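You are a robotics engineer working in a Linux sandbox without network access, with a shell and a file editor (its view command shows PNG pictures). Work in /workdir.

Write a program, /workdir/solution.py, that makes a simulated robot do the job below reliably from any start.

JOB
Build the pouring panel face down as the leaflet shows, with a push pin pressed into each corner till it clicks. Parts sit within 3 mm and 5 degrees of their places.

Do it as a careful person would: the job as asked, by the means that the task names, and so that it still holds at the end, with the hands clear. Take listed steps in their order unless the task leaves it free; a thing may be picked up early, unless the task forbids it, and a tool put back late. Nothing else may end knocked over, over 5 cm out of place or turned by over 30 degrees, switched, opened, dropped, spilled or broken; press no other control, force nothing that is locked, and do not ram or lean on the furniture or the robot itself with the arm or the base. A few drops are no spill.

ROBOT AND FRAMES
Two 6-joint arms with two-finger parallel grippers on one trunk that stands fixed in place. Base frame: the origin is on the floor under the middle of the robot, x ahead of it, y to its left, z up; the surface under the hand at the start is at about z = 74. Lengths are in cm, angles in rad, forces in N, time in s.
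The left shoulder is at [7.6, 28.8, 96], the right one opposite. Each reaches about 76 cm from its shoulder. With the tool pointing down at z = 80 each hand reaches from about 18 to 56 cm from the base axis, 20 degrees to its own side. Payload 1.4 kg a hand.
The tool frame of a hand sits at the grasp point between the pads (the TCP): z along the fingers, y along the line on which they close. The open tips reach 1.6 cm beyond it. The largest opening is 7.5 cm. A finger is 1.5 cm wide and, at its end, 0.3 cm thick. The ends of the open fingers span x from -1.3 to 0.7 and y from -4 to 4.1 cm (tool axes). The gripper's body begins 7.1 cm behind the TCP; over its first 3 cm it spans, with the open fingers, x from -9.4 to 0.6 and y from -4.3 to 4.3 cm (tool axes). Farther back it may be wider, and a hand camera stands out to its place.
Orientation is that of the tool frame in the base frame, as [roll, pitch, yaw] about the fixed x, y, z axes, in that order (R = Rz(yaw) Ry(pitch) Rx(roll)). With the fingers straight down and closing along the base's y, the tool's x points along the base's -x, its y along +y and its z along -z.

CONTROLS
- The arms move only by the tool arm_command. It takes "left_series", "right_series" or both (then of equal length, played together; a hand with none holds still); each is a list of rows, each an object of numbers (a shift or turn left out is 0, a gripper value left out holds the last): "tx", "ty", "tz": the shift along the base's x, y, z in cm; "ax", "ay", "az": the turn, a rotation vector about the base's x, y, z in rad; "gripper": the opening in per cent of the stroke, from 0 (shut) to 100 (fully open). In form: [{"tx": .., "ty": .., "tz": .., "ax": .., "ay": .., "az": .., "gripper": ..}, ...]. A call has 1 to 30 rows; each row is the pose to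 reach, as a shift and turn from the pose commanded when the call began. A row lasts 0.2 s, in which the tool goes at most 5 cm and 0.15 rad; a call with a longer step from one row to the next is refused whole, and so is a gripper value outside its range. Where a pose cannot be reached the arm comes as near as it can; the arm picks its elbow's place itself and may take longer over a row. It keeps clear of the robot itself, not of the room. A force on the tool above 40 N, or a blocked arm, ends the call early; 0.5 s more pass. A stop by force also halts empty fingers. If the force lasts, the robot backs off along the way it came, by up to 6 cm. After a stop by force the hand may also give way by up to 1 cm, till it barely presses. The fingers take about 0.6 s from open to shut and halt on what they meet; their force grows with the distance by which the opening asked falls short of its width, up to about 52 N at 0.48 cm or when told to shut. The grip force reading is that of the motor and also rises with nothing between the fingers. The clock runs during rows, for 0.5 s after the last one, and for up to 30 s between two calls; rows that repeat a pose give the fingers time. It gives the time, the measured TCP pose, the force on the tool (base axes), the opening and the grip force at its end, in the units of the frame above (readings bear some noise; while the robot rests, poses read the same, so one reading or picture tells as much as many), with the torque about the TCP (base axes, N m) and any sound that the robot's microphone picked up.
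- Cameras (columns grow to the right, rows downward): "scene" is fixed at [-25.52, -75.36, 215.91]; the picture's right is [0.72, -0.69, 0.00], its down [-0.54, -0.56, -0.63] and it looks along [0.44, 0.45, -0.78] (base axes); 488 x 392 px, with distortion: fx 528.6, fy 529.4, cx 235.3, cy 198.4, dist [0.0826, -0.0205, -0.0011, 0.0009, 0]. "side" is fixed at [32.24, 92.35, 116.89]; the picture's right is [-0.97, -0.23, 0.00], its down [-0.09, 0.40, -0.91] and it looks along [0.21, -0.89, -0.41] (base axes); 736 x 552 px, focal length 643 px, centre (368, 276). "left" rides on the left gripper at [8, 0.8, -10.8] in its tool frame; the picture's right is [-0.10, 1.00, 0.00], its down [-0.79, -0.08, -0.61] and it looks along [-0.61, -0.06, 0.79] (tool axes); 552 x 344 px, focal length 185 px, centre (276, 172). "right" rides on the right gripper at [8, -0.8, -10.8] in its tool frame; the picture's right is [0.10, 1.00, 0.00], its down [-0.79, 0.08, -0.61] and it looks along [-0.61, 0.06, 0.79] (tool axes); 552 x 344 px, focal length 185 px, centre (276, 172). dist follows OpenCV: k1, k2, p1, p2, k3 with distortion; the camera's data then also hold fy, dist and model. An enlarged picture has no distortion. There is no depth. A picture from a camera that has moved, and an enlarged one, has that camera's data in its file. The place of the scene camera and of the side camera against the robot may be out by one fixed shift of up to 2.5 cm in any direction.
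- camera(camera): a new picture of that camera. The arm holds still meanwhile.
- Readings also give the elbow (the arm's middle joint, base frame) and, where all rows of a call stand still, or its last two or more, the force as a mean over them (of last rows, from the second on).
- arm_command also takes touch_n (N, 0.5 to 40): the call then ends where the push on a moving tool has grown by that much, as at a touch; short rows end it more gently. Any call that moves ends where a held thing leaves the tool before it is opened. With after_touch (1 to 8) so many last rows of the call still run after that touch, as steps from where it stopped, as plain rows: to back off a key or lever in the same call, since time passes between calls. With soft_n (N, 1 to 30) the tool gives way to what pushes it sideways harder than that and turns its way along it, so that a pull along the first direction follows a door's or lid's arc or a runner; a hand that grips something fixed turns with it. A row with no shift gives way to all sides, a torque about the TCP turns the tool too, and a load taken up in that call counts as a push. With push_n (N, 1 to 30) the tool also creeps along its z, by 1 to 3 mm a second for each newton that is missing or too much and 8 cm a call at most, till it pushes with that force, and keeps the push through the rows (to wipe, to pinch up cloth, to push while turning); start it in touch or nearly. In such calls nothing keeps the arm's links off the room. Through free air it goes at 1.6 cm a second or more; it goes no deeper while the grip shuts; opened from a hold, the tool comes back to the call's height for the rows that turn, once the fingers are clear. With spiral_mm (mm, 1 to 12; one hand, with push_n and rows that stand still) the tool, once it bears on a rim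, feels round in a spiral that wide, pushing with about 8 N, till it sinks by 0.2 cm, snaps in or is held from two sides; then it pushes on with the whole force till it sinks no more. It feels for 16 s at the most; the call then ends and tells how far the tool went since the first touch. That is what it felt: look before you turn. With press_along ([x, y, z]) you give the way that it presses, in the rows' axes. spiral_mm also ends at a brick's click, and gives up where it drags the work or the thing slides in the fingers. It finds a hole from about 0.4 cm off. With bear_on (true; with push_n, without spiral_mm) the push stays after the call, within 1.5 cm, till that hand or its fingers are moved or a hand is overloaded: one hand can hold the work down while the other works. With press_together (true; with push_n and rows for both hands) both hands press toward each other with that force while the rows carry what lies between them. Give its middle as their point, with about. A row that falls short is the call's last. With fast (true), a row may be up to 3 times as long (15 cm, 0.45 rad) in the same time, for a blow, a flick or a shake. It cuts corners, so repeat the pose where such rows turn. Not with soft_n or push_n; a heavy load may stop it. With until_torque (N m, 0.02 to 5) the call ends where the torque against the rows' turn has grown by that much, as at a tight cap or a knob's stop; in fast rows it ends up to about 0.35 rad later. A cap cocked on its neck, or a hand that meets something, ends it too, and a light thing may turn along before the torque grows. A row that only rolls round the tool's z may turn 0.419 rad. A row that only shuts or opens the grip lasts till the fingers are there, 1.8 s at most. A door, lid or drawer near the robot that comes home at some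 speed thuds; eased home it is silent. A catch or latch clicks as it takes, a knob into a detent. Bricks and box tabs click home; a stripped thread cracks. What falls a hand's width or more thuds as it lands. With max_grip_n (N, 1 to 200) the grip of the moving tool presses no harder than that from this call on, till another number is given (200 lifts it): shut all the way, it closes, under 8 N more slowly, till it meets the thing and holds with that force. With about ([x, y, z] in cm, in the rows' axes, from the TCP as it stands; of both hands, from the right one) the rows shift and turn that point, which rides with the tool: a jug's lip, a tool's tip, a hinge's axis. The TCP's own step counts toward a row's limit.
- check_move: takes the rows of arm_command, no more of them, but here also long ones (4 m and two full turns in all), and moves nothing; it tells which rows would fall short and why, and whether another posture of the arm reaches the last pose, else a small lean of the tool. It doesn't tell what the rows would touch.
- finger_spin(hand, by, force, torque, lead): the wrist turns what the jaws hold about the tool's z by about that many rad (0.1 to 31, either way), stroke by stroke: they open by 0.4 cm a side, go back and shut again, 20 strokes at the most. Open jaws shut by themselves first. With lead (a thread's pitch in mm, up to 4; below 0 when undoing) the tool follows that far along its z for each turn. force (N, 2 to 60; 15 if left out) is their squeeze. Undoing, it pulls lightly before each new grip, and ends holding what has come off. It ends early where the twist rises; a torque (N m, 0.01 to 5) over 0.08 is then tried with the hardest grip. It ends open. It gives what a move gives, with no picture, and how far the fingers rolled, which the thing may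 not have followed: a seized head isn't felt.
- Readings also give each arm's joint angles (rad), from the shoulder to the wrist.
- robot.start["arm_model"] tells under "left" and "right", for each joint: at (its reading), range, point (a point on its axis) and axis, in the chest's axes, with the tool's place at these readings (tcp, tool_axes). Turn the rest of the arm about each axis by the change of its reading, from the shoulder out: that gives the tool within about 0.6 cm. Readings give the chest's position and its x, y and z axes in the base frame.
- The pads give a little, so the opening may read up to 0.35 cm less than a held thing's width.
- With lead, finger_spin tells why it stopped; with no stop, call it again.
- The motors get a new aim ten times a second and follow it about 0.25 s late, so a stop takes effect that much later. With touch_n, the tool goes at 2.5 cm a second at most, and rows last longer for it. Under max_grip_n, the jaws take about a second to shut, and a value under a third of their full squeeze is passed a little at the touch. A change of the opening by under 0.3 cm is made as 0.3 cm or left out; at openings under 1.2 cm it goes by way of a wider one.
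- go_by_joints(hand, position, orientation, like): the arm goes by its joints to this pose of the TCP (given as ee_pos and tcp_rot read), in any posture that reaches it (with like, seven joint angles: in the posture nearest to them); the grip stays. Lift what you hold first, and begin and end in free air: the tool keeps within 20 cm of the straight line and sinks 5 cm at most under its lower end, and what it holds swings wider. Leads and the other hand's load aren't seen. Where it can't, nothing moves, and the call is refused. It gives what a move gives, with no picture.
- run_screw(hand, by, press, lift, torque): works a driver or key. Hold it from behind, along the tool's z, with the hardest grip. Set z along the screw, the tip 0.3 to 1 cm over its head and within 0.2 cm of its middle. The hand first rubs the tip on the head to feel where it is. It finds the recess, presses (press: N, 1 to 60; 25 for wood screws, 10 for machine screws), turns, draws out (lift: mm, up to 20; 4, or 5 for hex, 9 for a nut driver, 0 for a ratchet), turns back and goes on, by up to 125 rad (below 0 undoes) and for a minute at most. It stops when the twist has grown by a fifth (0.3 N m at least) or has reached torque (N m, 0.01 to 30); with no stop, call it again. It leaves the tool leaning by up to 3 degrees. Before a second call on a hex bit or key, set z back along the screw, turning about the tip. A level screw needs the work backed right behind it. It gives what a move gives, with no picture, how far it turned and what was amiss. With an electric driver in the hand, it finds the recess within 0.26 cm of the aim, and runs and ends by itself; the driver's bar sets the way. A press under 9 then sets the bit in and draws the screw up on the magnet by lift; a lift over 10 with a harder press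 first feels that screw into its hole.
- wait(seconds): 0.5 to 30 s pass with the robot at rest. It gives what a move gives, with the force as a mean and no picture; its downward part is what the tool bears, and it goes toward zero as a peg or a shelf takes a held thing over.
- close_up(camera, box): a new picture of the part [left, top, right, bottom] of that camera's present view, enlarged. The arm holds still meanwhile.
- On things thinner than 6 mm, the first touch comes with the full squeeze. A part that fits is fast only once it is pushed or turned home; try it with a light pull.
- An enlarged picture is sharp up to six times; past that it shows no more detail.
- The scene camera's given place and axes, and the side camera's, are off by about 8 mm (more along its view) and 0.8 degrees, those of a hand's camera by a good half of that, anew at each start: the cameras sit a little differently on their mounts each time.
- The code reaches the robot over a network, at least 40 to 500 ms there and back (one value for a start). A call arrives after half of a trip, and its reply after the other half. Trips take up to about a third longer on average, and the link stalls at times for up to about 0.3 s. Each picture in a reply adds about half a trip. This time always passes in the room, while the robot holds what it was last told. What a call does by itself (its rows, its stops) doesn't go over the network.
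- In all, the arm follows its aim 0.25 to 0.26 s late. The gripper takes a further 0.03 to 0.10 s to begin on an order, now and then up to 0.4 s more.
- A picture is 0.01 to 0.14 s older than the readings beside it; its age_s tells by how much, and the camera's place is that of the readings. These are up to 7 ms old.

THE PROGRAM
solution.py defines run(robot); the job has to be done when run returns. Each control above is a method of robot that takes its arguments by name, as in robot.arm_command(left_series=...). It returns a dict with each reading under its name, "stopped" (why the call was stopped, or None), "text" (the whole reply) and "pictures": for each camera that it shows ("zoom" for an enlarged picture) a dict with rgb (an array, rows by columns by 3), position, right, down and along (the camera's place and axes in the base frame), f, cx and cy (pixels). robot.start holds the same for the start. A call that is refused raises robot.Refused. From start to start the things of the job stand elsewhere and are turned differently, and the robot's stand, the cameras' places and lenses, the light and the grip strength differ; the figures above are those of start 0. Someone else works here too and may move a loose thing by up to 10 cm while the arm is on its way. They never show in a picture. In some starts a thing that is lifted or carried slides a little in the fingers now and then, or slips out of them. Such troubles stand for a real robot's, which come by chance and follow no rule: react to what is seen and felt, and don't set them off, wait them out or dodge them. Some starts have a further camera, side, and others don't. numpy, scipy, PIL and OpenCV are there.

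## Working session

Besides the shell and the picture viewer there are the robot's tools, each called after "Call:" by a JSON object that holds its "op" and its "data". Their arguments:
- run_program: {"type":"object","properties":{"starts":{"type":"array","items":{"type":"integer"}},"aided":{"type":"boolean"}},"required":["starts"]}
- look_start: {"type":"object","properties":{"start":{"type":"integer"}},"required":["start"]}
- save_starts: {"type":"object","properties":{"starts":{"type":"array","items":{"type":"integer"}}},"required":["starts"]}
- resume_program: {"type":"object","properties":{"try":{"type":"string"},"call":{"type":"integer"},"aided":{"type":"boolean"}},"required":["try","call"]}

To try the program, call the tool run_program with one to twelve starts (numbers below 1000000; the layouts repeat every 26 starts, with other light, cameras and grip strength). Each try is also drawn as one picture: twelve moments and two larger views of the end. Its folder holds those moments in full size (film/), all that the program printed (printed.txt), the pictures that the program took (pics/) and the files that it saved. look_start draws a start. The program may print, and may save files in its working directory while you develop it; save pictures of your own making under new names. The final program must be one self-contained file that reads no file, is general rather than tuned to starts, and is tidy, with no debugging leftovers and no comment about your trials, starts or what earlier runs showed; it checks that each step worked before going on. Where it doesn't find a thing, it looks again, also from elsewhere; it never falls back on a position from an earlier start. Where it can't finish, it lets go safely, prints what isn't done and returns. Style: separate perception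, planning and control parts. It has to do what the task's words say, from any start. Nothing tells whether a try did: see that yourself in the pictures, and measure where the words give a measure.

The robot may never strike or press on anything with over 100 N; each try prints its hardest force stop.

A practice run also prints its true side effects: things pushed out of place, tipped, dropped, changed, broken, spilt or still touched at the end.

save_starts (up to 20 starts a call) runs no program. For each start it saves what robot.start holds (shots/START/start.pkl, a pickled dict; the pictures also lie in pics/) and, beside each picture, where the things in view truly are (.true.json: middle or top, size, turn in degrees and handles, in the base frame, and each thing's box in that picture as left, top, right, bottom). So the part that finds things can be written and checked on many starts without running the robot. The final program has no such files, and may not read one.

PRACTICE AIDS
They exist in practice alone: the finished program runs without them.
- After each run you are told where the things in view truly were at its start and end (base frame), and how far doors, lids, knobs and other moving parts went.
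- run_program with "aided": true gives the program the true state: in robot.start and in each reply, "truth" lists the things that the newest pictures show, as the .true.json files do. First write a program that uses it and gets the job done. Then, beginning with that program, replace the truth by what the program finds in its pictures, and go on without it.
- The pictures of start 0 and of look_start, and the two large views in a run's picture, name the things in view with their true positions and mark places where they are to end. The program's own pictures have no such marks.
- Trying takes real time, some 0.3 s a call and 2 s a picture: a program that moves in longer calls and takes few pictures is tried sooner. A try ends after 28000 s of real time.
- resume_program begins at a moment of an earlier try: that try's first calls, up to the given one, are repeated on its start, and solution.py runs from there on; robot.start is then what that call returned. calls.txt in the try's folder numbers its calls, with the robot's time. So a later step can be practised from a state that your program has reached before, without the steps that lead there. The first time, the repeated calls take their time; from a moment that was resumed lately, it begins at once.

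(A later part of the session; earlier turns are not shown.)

```bash
cd /workdir; cat src/h_survey.py src/j_job.py
```

```text
class Robot:
    """Both hands at one scene; while one works, the other waits at the side."""

    def __init__(self, robot, scene):
        self.scene = scene
        self.hands = [Hand(robot, name) for name in ('right', 'left')]
        self.lookouts = {hand: Lookouts(hand) for hand in self.hands}
        self.out = list(self.hands)

    def park(self, keep=None):
        for hand in [hand for hand in self.out if hand is not keep]:
            side = hand.arm.side
            self.go(hand, hand.arm.solve(tool_pose((24, -52 * side, 100), -0.9 * side)))
            self.out.remove(hand)

    def use(self, hand):
        self.park(keep=hand)
        self.out = [hand]

    def go(self, hand, q, gap=None):
        path = route(self.scene, hand, q, gap)
        if path is None:
            raise Trouble(f'the {hand.name} hand has no clear way')
        hand.travel(path, gap=gap)

    def visit(self, hand, merit):
        """Takes the hand to its best lookout."""
        self.use(hand)
        index, path = self.lookouts[hand].best(self.scene, merit)
        hand.travel(path)
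        return index

    def recover(self):
        """Notes a part that has left the fingers, and takes the hands clear."""
        for hand in self.out:
            part = hand.load
            if part and hand.gap < hand.grasp.width - 1:
                hand.release(FULL_GAP)
                self.scene.forget(part)
            if self.scene.clearance(carry(hand.pose, outline(hand)), hand.load) < 1.0:
                hand.withdraw()
            if hand.stopped:
                hand.resync()


class Survey:
    """Finds the panel, calibrates both arms on it, and finds the other things."""

    SIGHTINGS = 10
    LOOKS = 24
    OVERVIEWS = ((48, 9), (40, -3), (48, 21), (57, 3), (38, 14))

    def __init__(self, robot):
        self.robot, self.scene = robot, robot.scene
        self.beginnings = 0
        self.dice = np.random.default_rng(0)

    def overview(self, hand, middle):
        """A high view of the table around a place, which also gives the camera's colour cast."""
        lookouts = self.robot.lookouts[hand]
        x, y = grid(np.linspace(-15, 15, 7), np.linspace(-24, 24, 7))
        high = hand.arm.tool(lookouts.q)[:, 2, 3] > 94
        self.robot.visit(hand, high * lookouts.sight(np.c_[x + middle[0], y + middle[1], 0 * x + PANEL_Z]).sum(1))
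        view = hand.look()
        colour = Chart(view, TABLE_Z).table_colour()
        hand.gain = view.gain = np.float32(view.gain * TABLE_GREY / colour)
        return view

    def find_panel(self, hand, middle):
        chart = Chart(self.overview(hand, middle), PANEL_Z)
        leads = [lead for lead in chart.by_colour(PANEL, [], 0.4) if lead.place[0] > STAND.bounds[1][0] + PANEL_HALF[0]]
        for lead in leads[:2]:
            panel = Body(PANEL, flat_pose(*lead.place, lead.yaw))
            if self.sight(hand, Calibration(hand.arm, panel, anchored=False), [panel]):
                return panel
        raise Trouble('the panel is not to be seen')

    def find_panel_again(self, hand):
        """Looks for the panel, with the parts on it, around the place where it was."""
        scene, panel = self.scene, self.scene.panel
        before = panel.pose
        for aside in ((0, 0, 0), (-6, 8, 0), (-6, -8, 0), (8, 0, 0)):
            chart = Chart(self.overview(hand, before[:3, 3] + aside), PANEL_Z + 0.5)
            for _, _, place, yaw in chart.by_colour(PANEL, hand.in_view(chart.view.camera), 0.4)[:2]:
                panel.pose = flat_pose(*place[:2], PANEL_Z, yaw_of(before) + wrap(2 * (yaw - yaw_of(before))) / 2)
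                view = hand.look(panel.corners(), margin=3.0)
                fit = align([view], scene.things, {panel: spread(1.2, 0.08, 0.2, 0.004)}, 3.5, scene.assembly())
                DEBUG('view', view, scene.assembly(), scene.things, f'refind {fit.support()[0]:.2f}')
                if fit.support()[0] > 0.52 and fit.support()[1] > 60:
                    scene.panel_lost = False
                    return
            panel.pose = before
        raise Trouble('the panel is not to be found')

    def sight(self, hand, calibration, things):
        """Measures where the camera is against the panel, and learns from it."""
        panel, doubt = calibration.panel, calibration.doubt(hand.q) + spread(0.15, 0.005)
        slack = float(np.clip(2 * np.sqrt(np.trace(doubt[:3, :3]) + 400 * np.trace(doubt[3:, 3:])), 0.8, 5))
        view = hand.look(panel.corners(), margin=slack)
        fit = align([view], things, {view.camera: doubt}, slack, [panel])
        share, count = fit.support()
        DEBUG('sight', view, [panel], things, share, count, slack)
        if share > 0.4 and count > 60:
            calibration.add(hand.q, hand.play, view.camera.pose, fit.doubt(view.camera))
        return share > 0.4 and count > 60

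    def calibrate(self, hand, anchored):
        panel = self.scene.panel
        calibration = Calibration(hand.arm, panel, anchored)
        lookouts = self.robot.lookouts[hand]
        marks = carry(panel.pose, np.c_[np.vstack([DOWELS, (DOWELS + np.roll(DOWELS, 1, 0)) / 2]), np.ones(8)])
        fresh = (lookouts.sight(marks) > 0.15).sum(1) >= 7
        misses = 0
        while misses < 5:
            misses += not self.sight(hand, calibration, self.scene.things)
            if len(calibration.sightings) == self.SIGHTINGS:
                return
            news = np.linalg.slogdet(np.eye(6) + calibration.doubt(lookouts.q) @ np.linalg.inv(spread(0.1, 0.004)))[1]
            fresh &= np.abs(lookouts.q - hand.q).max(1) > 0.25
            self.robot.visit(hand, news * fresh)
        raise Trouble(f'the {hand.name} camera does not make out the panel')

    def find_leaflet(self):
        x, y = grid((22, 30), np.linspace(-28, 28, 9))
        foot = self.scene.panel.pose[:3, 3] + np.c_[x, y, 0 * x]
        merits = {hand: self.robot.lookouts[hand].sight(foot).sum(1) for hand in self.robot.hands}
        for hand in np.repeat(self.robot.hands[::-1], 3):
            self.robot.visit(hand, merits[hand])
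            leaflet = find_leaflet(hand.look(), self.scene)
            if leaflet:
                return leaflet
            merits[hand] *= np.abs(self.robot.lookouts[hand].q - hand.q).max(1) > 0.5
        return None

    def search(self, shapes, near=None):
        """Looks around, first near a place if one is given, till the scene holds all things of these shapes."""
        scene, robot = self.scene, self.robot
        x, y = grid(np.arange(20, 84, 4.0), np.arange(-56, 57, 4.0) + scene.panel.pose[1, 3])
        cells = np.c_[x, y, np.full(len(x), TABLE_Z + 1)]

        def around(place, reach):
            return np.exp(-0.5 * (norm(cells[:, :2] - place[:2]) / reach) ** 2)

        need = around(scene.panel.middle + (3, 0, 0), 45) * (level_of(scene.without(*(hand.load for hand in robot.hands)), cells) < TABLE_Z + 7) * (x > scene.panel.middle[0] - 23)
        need *= 1 if near is None else 0.02 + around(near, 8)
        sights = {hand: robot.lookouts[hand].sight(cells) for hand in robot.hands}
        for turn in range(self.LOOKS):
            if not any(scene.missing(shape) for shape in shapes if shape in PARTS or turn < 10):
                return
            merits = {hand: sight @ need * (1 if hand in robot.out else 0.6) * self.dice.uniform(0.85, 1, len(sight))
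                      for hand, sight in sights.items()}
            hand = max(merits, key=lambda hand: merits[hand].max())
            index = robot.visit(hand, merits[hand])
            total = need.sum()
            need *= 1 - 0.9 * sights[hand][index]
            sights[hand][np.abs(robot.lookouts[hand].q - hand.q).max(1) < 0.25] = 0
            for place in scan(hand, scene):
                need += 0.03 * total * around(place, 2.5)
            DEBUG('log', f'look {turn} {hand.name} {hand.pose[:3, 3].round()} ' + ' '.join(str(len(scene.parts(s))) for s in [*PARTS, RACK]))

    def begin(self):
        """Till things are found, the hands keep above them all, and before the place where the leaflet may be."""
        scene, (first, second) = self.scene, self.robot.hands
        ceiling = Body(block_of('unknown things', 10, 100, -80, 90, 70, TABLE_Z + 5.5))
        scene.things, scene.guards = [], [Body(STAND), ceiling]
        first.arm.errors = second.arm.errors = ERROR_MEAN
        self.beginnings += 1
        panel = scene.panel = self.find_panel(first, self.OVERVIEWS[(self.beginnings - 1) % len(self.OVERVIEWS)])
        wall = Body(block_of('unknown leaflet', 16, 60, -30, 30, -2, 30), make_pose(at=panel.pose[:3, 3]))
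        scene.guards.append(wall)
        mat = scene.mat = Body(MAT_SHAPE, raised(panel.pose, TABLE_Z - PANEL_Z))
        scene.things += [panel, mat]
        mat.ride_on(panel)
        self.calibrate(first, anchored=False)
        self.overview(second, panel.middle)
        self.calibrate(second, anchored=True)
        mat.ride_on(None)
        leaflet = self.find_leaflet()
        if leaflet:
            scene.things.append(leaflet)
            scene.guards.remove(wall)
        self.search([*PARTS, RACK])
        scene.guards.remove(ceiling)
        scene.extent = np.vstack([thing.corners()[:, :2] for thing in scene.things])


# ====================================================================== job

class Job:
    """Works through the leaflet; each step is chosen by how things then stand."""

    STEPS = 150
    PATIENCE = 8    # steps that may fail in a row
    STROKES = 14
    GATHERINGS = 10
    DRAWS = 5

    def __init__(self, robot):
        self.refused = robot.Refused
        self.scene = Scene()
        self.robot = Robot(robot, self.scene)
        self.survey = Survey(self.robot)
        self.planner = Planner(self.scene, self.robot.hands)
        self.worker = Worker(self.robot)
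        self.strokes = self.gatherings = self.draws = 0

    def holder(self):
        return next((hand for hand in self.robot.hands if hand.load), None)

    def standing_pins(self):
        return [pin for pin in self.scene.parts(PIN) if pin.base is self.scene.panel and pin.local[2, 3] > DOWEL_HEIGHT + 0.1]

    def left_to_do(self):
        """How many parts of each kind are not yet in place, for the kinds that have any."""
        left = {shape.name: len(free_seats(self.scene, shape)) + len(self.standing_pins()) * (shape is PIN) for shape in PARTS}
        return {name: count for name, count in left.items() if count}

    def find_missing(self):
        """Looks for what has just gone missing, and for a missing part that is due."""
        scene = self.scene
        if scene.panel_lost:
            self.survey.find_panel_again(self.robot.out[-1])
        scene.panel.pose = flat_pose(*scene.panel.pose[:2, 3], PANEL_Z, yaw_of(scene.panel.pose))
        for shape in filter(scene.missing, PARTS):
            if shape in scene.last_seen or (shape is scene.due() and not scene.loose(shape)):
                self.survey.search([shape], scene.last_seen.pop(shape, None))

    def place_panel(self):
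        """Draws the panel to where it can be worked on, if it lies elsewhere; tells whether it did."""
        goal = None if self.holder() or self.draws == self.DRAWS else self.planner.panel_goal()
        move = None if goal is None else self.planner.panel_move(goal)
        if move:
            DEBUG('log', f'pull {move.hand.name} from {self.scene.panel.pose[:2, 3]} to {goal[:2, 3]}')
            self.draws += 1
            with self.planner.attempt(move.hand, move.take):
                self.worker.draw_panel(move)
        return bool(move)

    def press_pin(self):
        """Presses a pin home, if one stands ready; tells whether it did."""
        pins = [] if self.holder() else self.standing_pins()
        if pins:
            DEBUG('log', 'press')
            hand, tool = self.planner.press_pose(pins[0], self.robot.out[-1])
            with self.planner.attempt(hand, tool):
                self.worker.press(pins[0], hand, tool)
        return bool(pins)

    def take(self, move):
        with self.planner.attempt(move.hand, move.take):
            self.worker.pick(move)

    def last_rake(self):
        return sum(len(self.scene.loose(shape)) for shape in BARS) == 1

    def fetch(self):
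        """While there is a bar to rake with, takes a step to bring in a part that is out of reach; tells whether it did."""
        holder = self.holder()
        if self.strokes == self.STROKES or self.scene.due() not in BARS or (holder and holder.load.shape not in BARS):
            return False
        stroke = cheapest_of(stroke for stroke in self.planner.strokes() if stroke.move.part.base is holder)
        if stroke and holder:
            DEBUG('log', f'fetch {stroke.part.shape.name} {stroke.part.middle.round(1)} by {stroke.shift.round(1)} cost {stroke.cost:.1f} bar x {stroke.start[:3, 0].round(2)} z {stroke.start[:3, 2].round(2)}')
            self.strokes += 1
            if self.last_rake() or holder.load.shape is not self.scene.due():
                holder.plan_to_lay_down()
            with self.planner.attempt(holder, stroke.start @ stroke.move.grasp.pose):
                self.worker.rake(stroke)
        elif stroke:
            DEBUG('log', f'pick rake {stroke.move.hand.name} {stroke.move.part.shape.name} for {stroke.part.middle.round()} cost {stroke.cost:.1f}')
            self.take(stroke.move)
        return bool(stroke)

    def move_aside(self, parts):
        """The cheapest move that takes up one of these parts to lay it down where it can be taken again; or None."""
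        return cheapest_of(self.planner.next_move([part], free_seats(self.scene, part.shape), direct=False) for part in parts)

    def gather(self):
        """Takes up a part that is not due, to lay it elsewhere; tells whether it did.

        That is a part on the panel or, before the last rake is used up, one near the end of the arms' reach.
        """
        scene, planner = self.scene, self.planner
        parts = [part for part in scene.lying() if part.shape is not scene.due()
                 and (scene.on_panel(part) or (self.last_rake() and planner.distance(part.middle) > FAR))]
        if self.holder() or self.gatherings == self.GATHERINGS:
            return False
        move = self.move_aside(parts)
        if move:
            DEBUG('log', f'pick far {move.part.shape.name} {move.hand.name} cost {move.cost:.1f} from {move.part.middle.round()} to {move.put[:3, 3].round()}')
            self.gatherings += 1
            self.take(move)
        return bool(move)

    def bring(self):
        """Takes the next step on a part's way to its seat; a panel that has to be drawn gets its handiest bar first."""
        scene, planner, holder = self.scene, self.planner, self.holder()
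        shape = holder.load.shape if holder else scene.due()
        seats = free_seats(scene, shape)
        if len(scene.assembly()) == 1 and planner.panel_goal() is not None:
            seats = [min(seats, key=lambda seat: abs((scene.panel.pose @ seat)[0, 0, 3] - HANDY_X))]
        if holder:
            move = planner.next_move([holder.load], seats, shape is scene.due()) or planner.set_down(holder.load)
        else:
            parts = scene.loose(shape)
            move = (planner.next_move(list(filter(scene.on_panel, parts)), seats) or planner.next_move(parts, seats)
                    or self.move_aside(part for part in scene.lying() if part.shape is not shape and scene.beside(part, parts)))
        if move is None:
            for part in [] if holder else scene.loose(shape):
                scene.forget(part)
            raise Trouble(f'there is no way for a {shape.name}')
        DEBUG('log', f'{"pick" if not holder else "lay" if move.seat is None else "mount"} {shape.name} {move.hand.name} cost {move.cost:.1f} from {move.part.middle.round()} to {move.put[:3, 3].round()} relay {move.seat is None} q {move.hand.arm.motors_for(move.put @ move.grasp.pose).round(2)}')
        if not holder:
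            return self.take(move)
        with planner.attempt(holder, move.put @ move.grasp.pose):
            (self.worker.lay_down if move.seat is None else self.worker.mount)(move)

    def step(self):
        if not self.scene.surveyed():
            return self.survey.begin()
        self.find_missing()
        if not (self.press_pin() or self.place_panel() or self.fetch() or self.gather()):
            self.bring()

    def succeeds(self, action):
        """Does something, and takes the hands clear if it goes wrong; tells whether it went well."""
        troubles = Trouble, self.refused
        try:
            action()
            return True
        except troubles as trouble:
            DEBUG('log', f'TROUBLE {trouble}')
            print(f'Setback: {trouble}.')
        with contextlib.suppress(*troubles):
            self.robot.recover()
        return False

    def build(self):
        failures = 0
        for _ in range(self.STEPS):
            if not self.left_to_do() or failures == self.PATIENCE:
                break
            DEBUG('step', self)
            failures = 0 if self.succeeds(self.step) else failures + 1

    def leave(self):
        """Lays down what a hand still holds, and takes both hands away."""
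        if self.holder():
            move = self.planner.set_down(self.holder().load)
            if move is None:
                raise Trouble(f'there is no place for the {self.holder().load.shape.name}')
            self.worker.lay_down(move)
        self.robot.park()


def run(robot):
    job = Job(robot)
    job.build()
    if not any(job.succeeds(job.leave) for _ in range(3)):
        print('Not done: the hands are not clear of the work.')
    for name, count in job.left_to_do().items():
        print(f'Not done: {count} x {name} not in place.')
```

```bash
cd /workdir; cat src/i_skills.py; cat dev/exp_job.py
```

```text
# Heights above its seat: at which a part meets its dowel, below which it is on it, and at which it comes to rest.
Heights = collections.namedtuple('Heights', 'entry on rest')
HEIGHTS = {LONG_BAR: Heights(DOWEL_HEIGHT, 1.2, 0.0), SHORT_BAR: Heights(DOWEL_HEIGHT - BAR_HEIGHT / 2, 0.8, 0.0),
           BLOCK: Heights(BLOCK_PLATE, 0.38, 0.0), PIN: Heights(NEEDLE, 1.06, 0.85)}
PANEL_DOUBT = spread(0.3, 0.012, 0.15, 0.004)


def mating_points(shape):
    """The points of a part that have to meet the dowels."""
    if shape is PIN:
        return np.array([[0, 0, -NEEDLE]])
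    return np.array([middle for middle, *_ in shape.rings[1::2]])


class Worker:
    """The things that a hand can do with a part; each raises Trouble where it doesn't come off."""

    def __init__(self, robot):
        self.robot, self.scene = robot, robot.scene

    def hover(self, hand, tool, gap=None):
        self.robot.use(hand)
        self.robot.go(hand, hand.arm.motors_for(backed(tool, HOVER)), gap)

    def lose(self, part):
        self.scene.forget(part)
        raise Trouble(f'a {part.shape.name} is not where it was')

    def check_panel(self, fit, *ignored):
        DEBUG('audit', self.scene, fit)
        if fit.support(*(thing for thing in self.scene.assembly() if thing not in ignored))[0] < 0.42:
            self.scene.panel_lost = True
            raise Trouble('the panel is not where it was')

    def measure_panel(self, hand, doubt, slack):
        scene = self.scene
        view = hand.look(scene.panel.corners())
        fit = align([view], scene.things, {scene.panel: doubt}, slack, scene.assembly())
        DEBUG('view', view, scene.assembly(), scene.things, f'panel {fit.support()[0]:.2f}')
        DEBUG('log', f'  panel {fit.support()[0]:.2f} at {scene.panel.pose[:3, 3]} {np.degrees(yaw_of(scene.panel.pose)):.1f}')
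        self.check_panel(fit)

    def confirm(self, hand, part, turns=(0,)):
        """Measures a lying part anew, trying it also turned by these angles."""
        groups = [[Body(part.shape, swung(part.pose, part.middle, (turn + more) * DEG))
                   for more in ((-16, -8, 0, 8, 16) if part.shape is PIN and len(turns) > 1 else (0,))] for turn in turns]
        view = hand.look(part.corners(), margin=1.5)
        body, score = best_match(view, self.scene.without(part), groups, 1.2)
        DEBUG('log', f'  confirm {score:.2f} moved {step_between(part.pose, body.pose).round(2)}')
        if score < LIKELY - 0.1:
            self.lose(part)
        part.pose = body.pose

    def fit_load(self, hand, views, free, guesses=()):
        """Fits the held part as it was gripped, as otherwise guessed, and as if it had slid; keeps the best fit."""
        part, pads = hand.load, hand.pose @ make_pose(at=UP)
        fitted = [part] + self.scene.assembly() * bool(free)
        firm = (0.12, 0.12, 0.1), (0.006, 0.001, 0.015)
        if part.shape is PIN:
            firm = ((0.15, 0.15, 0.15), (0.1, 0.05, 0.1)) if guesses else ((0.08, 0.08, 0.08), (0.04, 0.03, 0.04))
        slid = (0.6, 0.15, 0.6), (0.04, 0.25, 0.04)
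        before, results = {thing: thing.pose for thing in free}, []
        for local, doubt in [(local, firm) for local in (hand.gripped, *guesses)] + [(hand.gripped, slid)]:
            part.local = local
            for thing, pose in before.items():
                thing.pose = pose
            fit = align(views, self.scene.things, free | {part: spread_in(pads, *doubt, part.pose)},
                        2.0 if doubt is slid else 0.8, fitted)
            deeper = (part.middle - carry(hand.pose @ local, np.mean(part.shape.bounds, 0))) @ views[0].camera.pose[:3, 2]
            score = fit.support(part)[0] - (0.1 + 0.15 * abs(deeper) * (part.shape is PIN)) * (doubt is slid)
            results.append((score, doubt, fit, [thing.pose for thing in fit.things]))
        _, doubt, fit, poses = max(results, key=lambda result: result[0])
        for thing, pose in zip(fit.things, poses):
            thing.pose = pose
        DEBUG('view', views[0], fitted, self.scene.things, f'load {fit.support(part)[0]:.2f} {fit.support()[0]:.2f}')
        DEBUG('log', f'  load {"/".join(f"{r[2].support(part)[0]:.2f}" for r in results)} all {fit.support()[0]:.2f} gap {hand.gap} slip {step_between(hand.gripped, part.local).round(2)} ' + ''.join(f'panel {step_between(p, t.pose)[:3].round(2)}' for t, p in before.items()))
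        if free:
            self.check_panel(fit)
        if fit.support(part)[0] < 0.35:
            part.local = hand.gripped
            hand.plan_to_lay_down()
            raise Trouble(f'the {part.shape.name} is not to be seen in the fingers')
        if guesses or doubt is slid:
            hand.gripped = part.local

    def check_load(self, hand, guesses=()):
        self.fit_load(hand, [hand.look(hand.load.corners(), margin=2.0)], {}, guesses)

    def close_on(self, move, take):
        """Goes down to a pose from just above it, and grips there."""
        hand, name = move.hand, move.part.shape.name
        hand.slide(backed(take, 2.2))
        hand.settle(backed(take, 2.2), within=0.25, depth=0.4)
        if hand.creep(take) > 0.6:
            raise Trouble(f'the fingers do not get down to the {name}')
        hand.settle(take, within=0.15, tries=5, depth=0.12)
        hand.grip(0)
        DEBUG('log', f'  grip {hand.gap} of {move.grasp.width:.1f} miss {hand.miss(take, hand.TIPS)[0].round(2)} z {take[:3, 2].round(2)} y {take[:3, 1].round(2)}')
        if not -0.7 < hand.gap - move.grasp.width < 0.5:
            hand.grip(move.grasp.opening)
            raise Trouble(f'the fingers have not got the {name}')

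    def draw_panel(self, move):
        """Takes hold of a bar on the panel, and by it slides the panel to a new pose."""
        hand, panel = move.hand, self.scene.panel
        grip = inverse(panel.pose) @ move.take
        self.hover(hand, move.take, move.grasp.opening)
        self.measure_panel(hand, PANEL_DOUBT, 1.5)
        self.close_on(move, panel.pose @ grip)
        before = hand.pose
        hand.creep(move.put @ grip)
        hand.settle(move.put @ grip, within=0.5, tries=8, depth=1.0)
        hand.relax()
        moved = hand.pose @ inverse(before) @ panel.pose
        panel.pose = flat_pose(*moved[:2, 3], PANEL_Z, yaw_of(moved))
        hand.grip(move.grasp.opening)
        hand.withdraw()
        self.measure_panel(hand, spread(0.7, 0.04, 0.15, 0.004), 2.5)

    def pick(self, move):
        hand, part = move.hand, move.part
        grasp = inverse(part.pose) @ move.take
        self.hover(hand, move.take, move.grasp.opening)
        self.confirm(hand, part, {PIN: (0, 180), BLOCK: (0, 90, 180, 270)}.get(part.shape, (0,)))
        change = step_between(move.take, part.pose @ grasp)
        if norm(change[:3]) > 1.0 or norm(change[3:]) > 0.15:
            return
        hand.slide(backed(part.pose @ grasp, 2.6))
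        self.confirm(hand, part)
        take = part.pose @ grasp
        self.close_on(move, take)
        squared = Body(part.shape, take @ inverse(move.grasp.pose))
        below = (part.middle - squared.middle) * UP
        across = (hand.miss(take, UP) - below) @ take[:3, 1] * take[:3, 1]
        as_lain = inverse(hand.pose) @ shifted(rolled(part.pose, squared.pose[:3, 1]), across)
        part.pose = shifted(squared.pose, below + across)
        hand.hold(part, move.grasp)
        hand.withdraw()
        self.check_load(hand, [as_lain if part.shape is PIN else part.local])

    def rake(self, stroke):
        """Draws a part along with the free end of the bar in the hand; the part has to be found anew afterwards."""
        hand, bar = stroke.move.hand, stroke.move.part
        self.hover(hand, raised(stroke.start, 1.0) @ inverse(bar.local))
        self.check_load(hand)
        tool = stroke.start @ inverse(bar.local)
        ends = carry(bar.local, mating_points(bar.shape))
        end = ends[[norm(ends).argmax()]]
        hand.slide(raised(tool, 2.5))
        hand.creep(tool, end)
        DEBUG('stage', hand, stroke, 'touch')
        hand.creep(shifted(tool, stroke.shift), end)
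        DEBUG('stage', hand, stroke, 'drawn')
        hand.slide(shifted(tool, stroke.shift - unit(stroke.shift) + 0.5 * UP))
        hand.withdraw()
        stroke.part.pose = shifted(stroke.part.pose, stroke.shift - RUN_UP * unit(stroke.shift))
        self.scene.forget(stroke.part)

    def lay_down(self, move):
        hand, part = move.hand, move.part
        self.hover(hand, move.put @ inverse(part.local))
        with contextlib.suppress(Trouble):
            self.check_load(hand)
        tool = move.put @ inverse(part.local)
        hand.slide(backed(tool, 1.0))
        hand.creep(tool)
        hand.relax()
        hand.release(move.grasp.opening)
        hand.withdraw()
        part.pose = move.put
        if move.grasp.tilt is not None:
            self.scene.forget(part)

    def seat_views(self, hand, part, seat, wide=True):
        """A close picture of a part and its nearer dowel and, for a bar or if wide, one of the whole panel."""
        panel, marks = self.scene.panel, mating_points(part.shape)
        mark = marks[norm(carry(part.pose, marks) - hand.camera().pose[:3, 3]).argmin()]
        small = part.shape in (PIN, BLOCK)
        near = carry(part.pose, mark), carry(panel.pose @ seat, mark), part.corners() if small else hand.pose[:3, 3]
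        view = hand.look(np.vstack(near), margin=2.0)
        return [view, hand.look(panel.corners(), view.camera)] if wide or not small else [view]

    def offset(self, part, seat):
        """How far a part's mating points and its middle are from their places."""
        points = np.vstack([mating_points(part.shape), np.mean(part.shape.bounds, 0)])
        return carry(inverse(self.scene.panel.pose) @ part.pose, points) - carry(seat, points)

    def mount(self, move):
        """Lines a part up over its dowels by eye and lowers it; a block is first let down inside its corner."""
        hand, part, seat, panel = move.hand, move.part, move.seat, self.scene.panel
        entry, on, rest = HEIGHTS[part.shape]
        ready = entry + (0.4 if part.shape is BLOCK else 0.7)

        def at(height, aside=0.0):
            return panel.pose @ shifted(seat, height * UP + aside) @ inverse(part.local), carry(part.local, marks)

        def sight(wide=False):
            self.fit_load(hand, self.seat_views(hand, part, seat, wide), {panel: PANEL_DOUBT})

        def goes_on(aside):
            for _ in range(3):
                if self.offset(part, seat)[:-1, 2].min() > entry + 0.03:
                    return False
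                hand.creep(*at(rest - 0.2, aside))
                DEBUG('log', f'  down {self.offset(part, seat)[:-1].round(2).tolist()}')
                sight()
                off = self.offset(part, seat)[:-1]
                DEBUG('log', f'  seen {off.round(2).tolist()}')
                if norm(off[:, :2]).max() > 0.25 or off[:, 2].max() < on:
                    return norm(off[:, :2]).max() <= 0.25
            return False

        def line_up(height, aside):
            hand.slide(at(height, aside)[0])
            hand.settle(*at(height, aside), within=0.2, tries=3, depth=0.25)
            sight()

        marks, drift = mating_points(part.shape), np.zeros(3)
        self.hover(hand, at(0)[0])
        sight(wide=True)
        if part.shape is BLOCK:
            inward = -0.3 * np.sign(seat[:3, 3]) * (1, 1, 0)
            line_up(BLOCK_HEIGHT, inward)
            hand.creep(*at(ready, inward))
        for attempt in range(5):
            aside = 0.1 * rot_z(2.4 * attempt)[0] * (attempt > 1) - drift
            line_up(ready, aside)
            turn, way = hand.arm.steepest(*at(entry))
            lead = (0.3 * UP + 0.3 * way) @ panel.pose[:3, :3] * (part.shape is not BLOCK)
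            hand.creep(*at(entry + 0.3, aside - lead))
            hand.settle(*at(entry + 0.3, aside - lead), way=way)
            DEBUG('log', f'  entry {(self.offset(part, seat)[:-1] + lead).round(2).tolist()} joint {np.abs(turn).argmax()} way {way.round(2)} aside {aside.round(2)}')
            hand.plunge(turn, *at(entry - 0.3))
            DEBUG('log', f'  plunged {self.offset(part, seat)[:-1].round(2).tolist()}')
            if goes_on(aside):
                break
            off = self.offset(part, seat)[:-1]
            drift = np.clip(drift + 0.5 * off.mean(0) * (1, 1, 0), -0.2, 0.2)
            hand.withdraw(max(ready - off[:, 2].min(), 0.4))
        else:
            hand.plan_to_lay_down()
            raise Trouble(f'the {part.shape.name} does not go on its dowel')
        hand.relax()
        hand.release(move.grasp.opening)
        hand.withdraw()
        self.inspect(hand, part, seat, rest)

    def inspect(self, hand, part, seat, height):
        """Checks that a part sits at about that height above its seat, and measures it; else finds how it lies."""
        panel, things = self.scene.panel, self.scene.things
        part.ride_on(panel)
        part.local = raised(seat, height)
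        views = self.seat_views(hand, part, seat)
        tip = part.pose @ make_pose(at=-NEEDLE * UP)
        seated = spread_in(tip, (0.04, 0.04, 0.3), (0.08, 0.08, 0.01), part.pose) if part.shape is PIN else lying(0.1, 0.01)
        for doubt, slack in ((seated, 0.8), (spread(0.3, 0.1, 0.6), 2.0)):
            part.local = raised(seat, height)
            fit = align(views, things, {panel: PANEL_DOUBT, part: doubt}, slack, self.scene.assembly())
            off = self.offset(part, seat)[:-1]
            DEBUG('view', views[0], self.scene.assembly(), things, f'inspect {fit.support(part)[0]:.2f} {fit.support()[0]:.2f}')
            DEBUG('log', f'  inspect {fit.support(part)[0]:.2f} all {fit.support()[0]:.2f} off {off.round(2).tolist()} tilt {part.local[:2, 2].round(2)}')
            if fit.support(part)[0] > 0.5:
                break
        else:
            part.local = raised(seat, height)
            self.check_panel(fit, part)
            self.lose(part)
        DEBUG('audit', self.scene, fit)
        aside, above = (0.5, NEEDLE + 0.3) if part.shape is PIN else (0.25, 0.3)
        if norm(off[:, :2]).max() > aside or off[:, 2].max() > above:
            part.ride_on(None)
            raise Trouble(f'a {part.shape.name} does not sit right')
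        part.local = raised(seat, height)
        return off[:, 2].max()

    def press(self, pin, hand, tool):
        """Takes a standing pin by its head from above and pushes it home; between pushes it is left to right itself."""
        panel, rest = self.scene.panel, HEIGHTS[PIN].rest
        seat = raised(pin.local, -rest)
        grasp = inverse(pin.pose) @ tool
        DEBUG('log', f'  {hand.name} q {hand.arm.motors_for(tool).round(2)} lean {np.degrees(angle_between(tool[:3, 2], -UP)):.0f}')
        self.hover(hand, tool, 4.0)
        self.inspect(hand, pin, seat, rest)
        home = panel.pose @ seat @ grasp
        hand.slide(raised(home, rest + 2.8))
        hand.settle(raised(home, rest + 2.8), within=0.2, depth=0.4)
        if hand.creep(raised(home, rest)) > 0.6:
            raise Trouble('the fingers do not get down to the pin')
        for attempt in range(5):
            aside = 0.15 * rot_z(2.1 * attempt)[0] * (attempt > 1)
            hand.settle(shifted(home, aside + UP * (0.6 if attempt else rest)), np.array([PRESS_POINT]))
            hand.grip(0)
            DEBUG('log', f'  grip {hand.gap} {hand.miss(home, PRESS_POINT).round(2)}')
            if abs(hand.gap - PIN_WIDTH) > 0.4:
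                hand.grip(4.0)
                raise Trouble('the fingers have not got the pin to press it')
            snapped = hand.push_down(shifted(home, aside), PRESS_POINT, PRESS_FORCE if attempt else 8.0)
            hand.grip(4.0)
            if snapped:
                break
        hand.withdraw()
        if self.inspect(hand, pin, seat, 0.0 if snapped else rest) > 0.2 and not snapped:
            raise Trouble('a pin does not click')
        pin.local = seat
"""the job with logs, pictures and checkpoints"""
from xp import *
import traceback,zlib,io,os
SHAPES={s.name:s for s in (PANEL,MAT_SHAPE,LONG_BAR,SHORT_BAR,BLOCK,PIN,RACK,LEAFLET,STAND)}
GR=[g for s in PARTS for g in GRASPS[s]]
class Proxy:
    def __init__(s,r): s.r=r; s.start=r.start; s.n=0; s.Refused=r.Refused; s.clock=0
    def __getattr__(s,k):
        def f(**a):
            s.n+=1; out=getattr(s.r,k)(**a); s.clock=out.get('clock',s.clock)
            pickle.dump((s.n,k,{**out,'pictures':{n:{**p,'rgb':None} for n,p in out.get('pictures',{}).items()}}),open('replies.pkl','ab'))
            if out.get('heard') or out.get('stopped'): log(f"   ! {out.get('heard')} | {out.get('stopped')}")
            return out
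        return f
class P(pickle.Pickler):
    def persistent_id(s,o):
        if isinstance(o,Proxy): return 'robot'
        if o is R.Refused: return 'refused'
        if isinstance(o,Shape) and SHAPES.get(o.name) is o: return o.name
def load_state(path,robot=None):
    class U(pickle.Unpickler):
        def persistent_load(s,k): return robot if k=='robot' else (robot.Refused if robot else OSError) if k=='refused' else SHAPES[k] if isinstance(k,str) else GR[min(k,len(GR)-1)]
    job=U(io.BytesIO(zlib.decompress(open(path,'rb').read()))).load(); job.refused=robot.Refused if robot else OSError; return job
R=None; N=[0]; TR=[]
def log(t):
    open('log.txt','a').write(f'{R.n:4d} {t}\n'.replace('\n ',' '))
    if t.startswith('TROUBLE'): TR.append(f'{R.n}:{t[8:40]}')
def pic(view,fitted,things,label):
    os.makedirs('v',exist_ok=True); show(view,fitted,things,f'{R.n} {label}'); N[0]+=1; cv2.imwrite(f'v/{R.n:04d}_{N[0]:03d}.jpg',IMS.pop(),[1,92])
def dbg(tag,*a):
    if tag=='log': log(a[0])
    elif tag=='view': pic(*a)
    elif tag=='audit':
        sc,fit=a; open('audit.txt','a').write(''.join(f'{R.n} {t.shape.name[:3]} {len(fit.views)} {fit.support(t)[0]:.2f} {fit.trust@(fit.owner==fit.fitted.index(t)):.0f} {norm(t.middle-fit.views[0].camera.pose[:3,3]):.0f}\n' for t in sc.assembly()))
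    elif tag=='sight': pic(*a[:3],f'sight {a[3]:.2f}')
    elif tag=='match': pic(a[0],a[1],list(a[2])+list(a[1]),' '.join(f'{n[:2]}{s:.2f}' for n,s in a[3]))
    elif tag=='stage':
        hand,st,what=a; IMS.clear(); side(R,st.part.middle+st.shift/2,13,'scene',f'{R.n} {what}'); os.makedirs('v',exist_ok=True); cv2.imwrite(f'v/{R.n:04d}_s.jpg',IMS.pop())
        ends=carry(hand.load.pose,mating_points(hand.load.shape)); goal=carry(shifted(st.start,st.shift*(what!='touch')),mating_points(hand.load.shape)); log(f'  {what} miss {(ends-goal).round(1).tolist()}')
    elif tag=='step':
        os.makedirs('st',exist_ok=True); b=io.BytesIO(); P(b).dump(a[0]); open(f'st/{R.n}.pkl','wb').write(zlib.compress(b.getvalue(),1))
        if len(TR)>=MAXTR: raise KeyboardInterrupt
sol.DEBUG=dbg; sol.print=lambda *a:None; MAXTR=int(open('/workdir/dev/maxtr.txt').read())
def run(robot):
    global R
    R=Proxy(robot); t0=time.time(); job=None
    try:
        if robot.start['clock']>0:
            path=open('/workdir/dev/resume.txt').read().strip(); job=load_state(path,R); R.n=int(os.path.basename(path)[:-4])
        else: pickle.dump(robot.start,open('start.pkl','wb')); job=Job(R)
        job.build(); job.succeeds(job.leave)
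    except KeyboardInterrupt: pass
    except Exception: log(traceback.format_exc()); print(traceback.format_exc()[-300:])
    print('LEFT',job and job.left_to_do(),'real',round(time.time()-t0),'troubles',TR)
```

```bash
cd /workdir; cat src/b_shapes.py
```

```text
TABLE, MAT, WOOD, DOWEL, CHERRY, BLUE, STEEL, HAND, HOLE, CARD = range(10)


class Shape:
    """Convex solids, with the edges of them that a camera can see."""

    def __init__(self, name):
        self.name = name
        self.solids = []     # (face normals, face offsets, material, middle, radius)
        self.corners = []    # the solids' vertices
        self.lines = []      # (from, to)
        self.rings = []      # (middle, radius, is a hole); their axis is z
        self.cones = []      # (x, y, lower (radius, z), upper (radius, z))

    def solid(self, points, material):
        points = np.array(points, float)
        faces = np.unique(ConvexHull(points).equations.round(7), axis=0)
        middle = (points.min(0) + points.max(0)) / 2
        self.solids.append((faces[:, :3], -faces[:, 3], material, middle, norm(points - middle).max()))
        self.corners.append(points)

    def prism(self, outline, low, high, material):
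        self.solid([(x, y, z) for x, y in outline for z in (low, high)], material)
        for a, b in zip(outline, outline[1:] + outline[:1]):
            for line in (((*a, low), (*b, low)), ((*a, high), (*b, high)), ((*a, low), (*a, high))):
                self.lines.append(np.array(line, float))

    def box(self, x0, x1, y0, y1, low, high, material):
        self.prism([(x0, y0), (x1, y0), (x1, y1), (x0, y1)], low, high, material)

    def turned(self, x, y, profile, material):
        """A convex body of revolution; profile lists (radius, z)."""
        around = np.arange(20) * np.pi / 10
        self.solid([(x + r * np.cos(a), y + r * np.sin(a), z) for r, z in profile for a in around], material)
        self.cones += [(x, y, *pair) for pair in zip(profile, profile[1:])]

    def ring(self, x, y, z, radius, hole=False):
        self.rings.append((np.array([x, y, z], float), radius, hole))

    def edge_points(self, eye, spacing):
        """Points on the edges as seen from eye, their tangents, and which lie on a hole's rim."""
        lines = list(self.lines)
        for x, y, (r0, z0), (r1, z1) in self.cones:
            away = eye - (x, y, z0)
            cosine = (r0 + (r1 - r0) / (z1 - z0) * away[2]) / max(norm(away[:2]), 1e-6)
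            if abs(cosine) < 0.9:
                for a in np.arctan2(away[1], away[0]) + np.arccos(cosine) * np.array([1, -1]):
                    lines.append(np.array([(x + r * np.cos(a), y + r * np.sin(a), z) for r, z in ((r0, z0), (r1, z1))]))
        points, tangents, holes = [], [], []
        for a, b in lines:
            n = int(np.clip(round(norm(b - a) / spacing), 1, 150))
            points.append(a + np.outer((np.arange(n) + 0.5) / n, b - a))
            tangents.append(np.tile(unit(b - a), (n, 1)))
            holes.append(np.zeros(n, bool))
        for middle, radius, hole in self.rings:
            n = int(np.clip(2 * np.pi * radius / spacing, 10, 48))
            a = np.arange(n) * 2 * np.pi / n
            points.append(middle + radius * np.c_[np.cos(a), np.sin(a), 0 * a])
            tangents.append(np.c_[-np.sin(a), np.cos(a), 0 * a])
            holes.append(np.full(n, hole))
        return np.vstack(points), np.vstack(tangents), np.concatenate(holes)

    def cast(self, eye, rays, shrink=0.0):
        """Where rays from eye first meet the shape (in ray lengths), the material and the normal there."""
        first = np.full(len(rays), np.inf)
        material = np.zeros(len(rays), int)
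        normal = np.zeros((len(rays), 3))
        heading = unit(rays)
        for normals, offsets, stuff, middle, radius in self.solids:
            to_middle = middle - eye
            near = np.flatnonzero(to_middle @ to_middle - (heading @ to_middle) ** 2 < (radius + abs(shrink)) ** 2)
            if not len(near):
                continue
            slope = rays[near] @ normals.T + 1e-12
            reach = (offsets - shrink - normals @ eye) / slope
            entries = np.where(slope < 0, reach, -np.inf)
            entry = entries.max(1)
            hit = (entry < np.where(slope > 0, reach, np.inf).min(1)) & (entry > 0) & (entry < first[near])
            first[near[hit]] = entry[hit]
            material[near[hit]] = stuff
            normal[near[hit]] = normals[entries[hit].argmax(1)]
        return first, material, normal

    def distance(self, points):
        """How far points lie outside the shape; near its corners a little less than that."""
        return np.min([(points @ normals.T - offsets).max(1) for normals, offsets, *_ in self.solids], axis=0)

    def bounds(self):
        corners = np.vstack(self.corners)
        return corners.min(0), corners.max(0)

    def skin(self):
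        """Points all over the surface, closer together on small solids."""
        found = []
        for corners, (*_, radius) in zip(self.corners, self.solids):
            spacing = 0.45 if radius < 3 else 0.9
            points = [corners]
            for triangle in corners[ConvexHull(corners).simplices]:
                count = int(norm(triangle - np.roll(triangle, 1, 0)).max() / spacing * 2) + 2
                u, v = grid(*[np.linspace(0, 1, count)] * 2)
                points.append(np.c_[u, v, 1 - u - v][u + v < 1.001] @ triangle)
            points = np.vstack(points)
            points = points[np.unique(np.round(points / spacing), axis=0, return_index=True)[1]]
            found += [points, corners[:12]]
        return np.vstack(found)


TABLE_Z = 74.0
MAT_THICK = 0.3
PANEL_HALF = np.array([10.15, 12.7])
PANEL_THICK = 0.6
PANEL_Z = TABLE_Z + MAT_THICK + PANEL_THICK
BAR_HALF_WIDTH = 1.2
BAR_HEIGHT = 2.0
DOWELS = (PANEL_HALF - BAR_HALF_WIDTH) * [(1, 1), (-1, 1), (-1, -1), (1, -1)]
DOWEL_RADIUS = 0.49
DOWEL_HEIGHT = 2.5
HOLE_RADIUS = 0.54
BLOCK_HALF = 2.8
BLOCK_PLATE = 0.5
BLOCK_HEIGHT = 1.9
BLOCK_HOLE = np.array([-1.6, -1.6, BLOCK_HEIGHT])
NEEDLE = 1.2
PIN_HEIGHT = 3.09
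PIN_RADIUS = 1.29
PIN_HEAD = np.array([0, 0, 2.82])
PIN_WIDTH = 2.0
PIN_SLOPE = 5.4 * DEG
FINGER_TIP = 1.52
FULL_GAP = 7.5


def panel_shape():
    """Origin: the middle of the upper face; y runs along the long sides."""
    shape = Shape('panel')
    shape.box(-PANEL_HALF[0], PANEL_HALF[0], -PANEL_HALF[1], PANEL_HALF[1], -PANEL_THICK, 0, WOOD)
    for x, y in DOWELS:
        shape.turned(x, y, [(DOWEL_RADIUS, 0), (DOWEL_RADIUS, DOWEL_HEIGHT - 0.2), (0.36, DOWEL_HEIGHT)], DOWEL)
        shape.ring(x, y, 0, DOWEL_RADIUS)
        shape.ring(x, y, DOWEL_HEIGHT, 0.26, hole=True)
    return shape


def mat_shape():
    shape = Shape('mat')
    shape.box(-13, 13, -15.5, 15.5, 0, MAT_THICK, MAT)
    return shape


def bar_shape(name, half, lap_below):
    """Origin: the middle of the underside; x runs along the bar."""
    shape = Shape(name)
    w, shoulder = BAR_HALF_WIDTH, half - 2 * BAR_HALF_WIDTH
    low, high = (0, BAR_HEIGHT / 2) if lap_below else (BAR_HEIGHT / 2, BAR_HEIGHT)
    shape.box(-half, half, -w, w, low, high, WOOD)
    shape.box(-shoulder, shoulder, -w, w, BAR_HEIGHT - high, BAR_HEIGHT - low, WOOD)
    for x in (w - half, half - w):
        shape.ring(x, 0, high, HOLE_RADIUS, hole=True)
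        shape.ring(x, 0, low, HOLE_RADIUS, hole=True)
    return shape


def block_shape():
    """Origin: under the middle of the plate, level with the foot's sole; the hole lies toward -x, -y."""
    shape = Shape('corner block')
    h, cut, inner = BLOCK_HALF, 1.2, -0.35
    shape.prism([(-h, -h), (h, -h), (h, cut), (cut, h), (-h, h)], BLOCK_HEIGHT - BLOCK_PLATE, BLOCK_HEIGHT, CHERRY)
    shape.prism([(inner, inner), (h, inner), (h, cut), (cut, h), (inner, h)], 0, BLOCK_HEIGHT - BLOCK_PLATE, CHERRY)
    shape.ring(*BLOCK_HOLE, HOLE_RADIUS, hole=True)
    shape.ring(*BLOCK_HOLE[:2], BLOCK_HEIGHT - BLOCK_PLATE, HOLE_RADIUS, hole=True)
    return shape


def pin_shape():
    """Origin: the root of the needle; z runs from there to the head."""
    shape = Shape('push pin')
    shape.turned(0, 0, [(PIN_RADIUS, 0), (PIN_RADIUS, 0.16), (1.21, 0.34), (0.75, 0.75)], BLUE)
    shape.turned(0, 0, [(0.75, 0.75), (0.65, 2.4)], BLUE)
    shape.turned(0, 0, [(0.65, 2.4), (1.01, 2.65), (1.01, 2.99), (0.89, PIN_HEIGHT)], BLUE)
    shape.turned(0, 0, [(0.09, -NEEDLE), (0.09, 0)], STEEL)
    for radius, z in ((PIN_RADIUS, 0), (PIN_RADIUS, 0.16), (1.01, 2.65), (1.01, 2.99), (0.89, PIN_HEIGHT)):
        shape.ring(0, 0, z, radius)
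    return shape


def rack_shape():
    shape = Shape('rack')
    shape.box(-11, 11, -1.8, 1.8, 0, 1.6, WOOD)
    return shape


def leaflet_shape():
    """Origin: the middle of the front foot; the board leans back along x."""
    shape = Shape('leaflet')
    shape.solid([(x, y, z) for x, z in ((0, 0), (15.2, 26.4), (18.5, 0)) for y in (-21, 21)], CARD)
    board = np.array([(0, -21, 0), (0, 21, 0), (15.2, 21, 26.4), (15.2, -21, 26.4)])
    shape.lines += zip(board, np.roll(board, 1, 0))
    return shape


def block_of(name, *limits):
    shape = Shape(name)
    shape.box(*limits, HAND)
    return shape


def stand_shape():
    """The robot's own stand and the feet of its arms, with the room that it keeps around them; in the base frame."""
    shape = Shape('stand')
    profile = (-20, 70), (17.5, 70), (17.5, 85), (15, 90), (-20, 90)
    shape.solid([(x, y, z) for x, z in profile for y in (-45, 45)], HAND)
    for y in (-29, 29):
        shape.turned(7, y, [(7, 90), (7, 101)], HAND)
    return shape


@functools.lru_cache(maxsize=None)
def hand_shape(gap, side):
    """The gripper and its camera in the tool frame; side is -1 for the left hand and 1 for the right."""
    shape = Shape('hand')
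    tip = [(0.73, FINGER_TIP, 0.25), (-0.45, FINGER_TIP, 0.25), (0.73, -1.3, 0.65), (-3.1, -1.3, 0.65)]
    root = tip[2:] + [(0.73, -5.4, 2.4), (-9.2, -5.5, 2.4), (0.73, -7, 2.4), (-9.2, -7, 2.4)]
    for outward, outline in itertools.product((-1, 1), (tip, root)):
        shape.solid([(x, outward * (gap / 2 + y), z) for x, z, thick in outline for y in (0, thick)], HAND)
    shape.solid(list(itertools.product((-9.4, 0.7), (-4.3, 4.3), (-9.2, -6.4))), HAND)
    shape.solid(list(itertools.product((-7.3, -1.5), (-2.9, 2.9), (-14.3, -9.2))), HAND)
    shape.solid(list(itertools.product((7.7, 10.3), np.array([-1.4, 1.4]) - 0.8 * side, (-13.6, -10.9))), HAND)
    return shape


PANEL = panel_shape()
MAT_SHAPE = mat_shape()
LONG_BAR = bar_shape('long bar', PANEL_HALF[1], True)
SHORT_BAR = bar_shape('short bar', PANEL_HALF[0], False)
BLOCK = block_shape()
PIN = pin_shape()
RACK = rack_shape()
LEAFLET = leaflet_shape()
STAND = stand_shape()
BARS = (LONG_BAR, SHORT_BAR)
PARTS = {LONG_BAR: 2, SHORT_BAR: 2, BLOCK: 4, PIN: 4}


def lying_pin(x, y, level, yaw):
    """A pin on its side with its middle over x, y and its head toward yaw."""
    middle = flat_pose(x, y, level + PIN_RADIUS - 1.5 * PIN_SLOPE, yaw)
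    return middle @ make_pose(rot_y(np.pi / 2 + PIN_SLOPE)) @ make_pose(at=(0, 0, -1.5))


def rested(shape, rot):
    """The pose in which a shape, so turned, touches level ground with its middle over the origin."""
    x, y, _ = rot @ np.mean(shape.bounds, 0)
    return make_pose(rot, (-x, -y, -(np.vstack(shape.corners) @ rot[2]).min()))


class Body:
    """A shape at a pose."""

    def __init__(self, shape, pose=np.eye(4)):
        self.shape = shape
        self.base = None    # the body or hand that this one rides on
        self.pose = pose

    @property
    def pose(self):
        return self.local if self.base is None else self.base.pose @ self.local

    @pose.setter
    def pose(self, pose):
        self.local = pose if self.base is None else inverse(self.base.pose) @ pose

    def ride_on(self, base):
        pose = self.pose
        self.base = base
        self.pose = pose

    @property
    def middle(self):
        return carry(self.pose, np.mean(self.shape.bounds, 0))

    def cast(self, eye, rays, shrink=0.0):
        pose = self.pose
        rot = pose[:3, :3]
        first, material, normal = self.shape.cast((eye - pose[:3, 3]) @ rot, rays @ rot, shrink)
        return first, material, normal @ rot.T

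    def clearance(self, points, within):
        """How near the points come to the body, or within if none comes that near."""
        pose = self.pose
        local = (points - pose[:3, 3]) @ pose[:3, :3]
        low, high = self.shape.bounds
        local = local[((local > low - within) & (local < high + within)).all(1)]
        return min(within, self.shape.distance(local).min()) if len(local) else within

    def corners(self):
        return carry(self.pose, np.vstack(self.shape.corners))


def cast_all(bodies, eye, rays, shrink=0.0):
    first = np.full(len(rays), np.inf)
    material = np.full(len(rays), TABLE)
    normal = np.tile(UP, (len(rays), 1))
    for body in bodies:
        reach, stuff, face = body.cast(eye, rays, shrink)
        nearer = reach < first
        first[nearer], material[nearer], normal[nearer] = reach[nearer], stuff[nearer], face[nearer]
    return first, material, normal


def level_of(bodies, places):
    """The height of the uppermost body at each place, or of the table."""
    eye = np.r_[np.mean(places, 0)[:2], 1e4]
    rays = np.c_[places[:, :2], np.full(len(places), TABLE_Z)] - eye
    return 1e4 + np.minimum(cast_all(bodies, eye, rays)[0], 1) * rays[:, 2]


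class Scene:
    """What is known to stand where."""

    def __init__(self):
        self.things = []
        self.guards = []                # spaces to keep out of
        self.panel = self.mat = None
        self.panel_lost = False
        self.extent = None              # points that are surely on the table
        self.last_seen = {}             # by shape: where a part went missing

    def forget(self, part):
        self.things.remove(part)
        self.last_seen[part.shape] = part.middle

    def without(self, *bodies):
        return [thing for thing in self.things if thing not in bodies]

    def parts(self, shape):
        return [thing for thing in self.things if thing.shape is shape]

    def missing(self, shape):
        return len(self.parts(shape)) < PARTS.get(shape, 1)

    def surveyed(self):
        return self.extent is not None

    def loose(self, shape):
        return [part for part in self.parts(shape) if part.base is not self.panel]

    def lying(self):
        return [thing for thing in self.things if thing.shape in PARTS and thing.base is None]

    def due(self):
        """The kind of part that is to be mounted next."""
        return next((shape for shape, count in PARTS.items() if len(self.parts(shape)) - len(self.loose(shape)) < count), None)

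    def on_panel(self, part):
        """Whether any of a part is over the panel or right beside it."""
        return np.all(np.abs(carry(inverse(self.panel.pose) @ part.pose, part.shape.skin)[:, :2]) < PANEL_HALF + 0.5, axis=1).any()

    @staticmethod
    def beside(part, others):
        return any(other.clearance(carry(part.pose, part.shape.skin), 4.0) < 4.0 for other in others)

    def assembly(self):
        return [self.panel] + [thing for thing in self.things if thing.base is self.panel]

    def clearance(self, points, *ignored):
        """How near the points come to anything, up to 2 cm; the leaflet is given a wider berth."""
        gaps = [points[:, 2].min() - TABLE_Z]
        for body in self.guards + self.without(*ignored):
            berth = 1.0 if body.shape is LEAFLET else 0.0
            gaps.append(body.clearance(points, 2 + berth) - berth)
        return min(gaps)

    def room(self, points, *ignored):
        """How near the points come to a thing other than the table and the mat, up to 2 cm."""
        return min(thing.clearance(points, 2.0) for thing in self.without(self.mat, *ignored))


class Relief:
    """The height of whatever is uppermost, as a map of the table."""

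    STEP = 0.4
    PLACES = np.stack(np.meshgrid(np.arange(10, 94, STEP), np.arange(-70, 82, STEP), [TABLE_Z], indexing='ij'), -1)[:, :, 0]

    def __init__(self, bodies):
        self.heights = np.float32(level_of(bodies, self.PLACES.reshape(-1, 3)).reshape(self.PLACES.shape[:2]))

    @classmethod
    def cells(cls, points):
        index = np.round((points - cls.PLACES[0, 0])[..., :2] / cls.STEP).astype(int)
        return tuple(np.moveaxis(np.clip(index, 0, np.subtract(cls.PLACES.shape[:2], 1)), -1, 0))

    def around(self, within, extreme=cv2.dilate):
        """The map of the greatest height, or with erode the least, that near to each place."""
        return extreme(self.heights, cv2.getStructuringElement(cv2.MORPH_ELLIPSE, (2 * round(within / self.STEP) + 1,) * 2))
```

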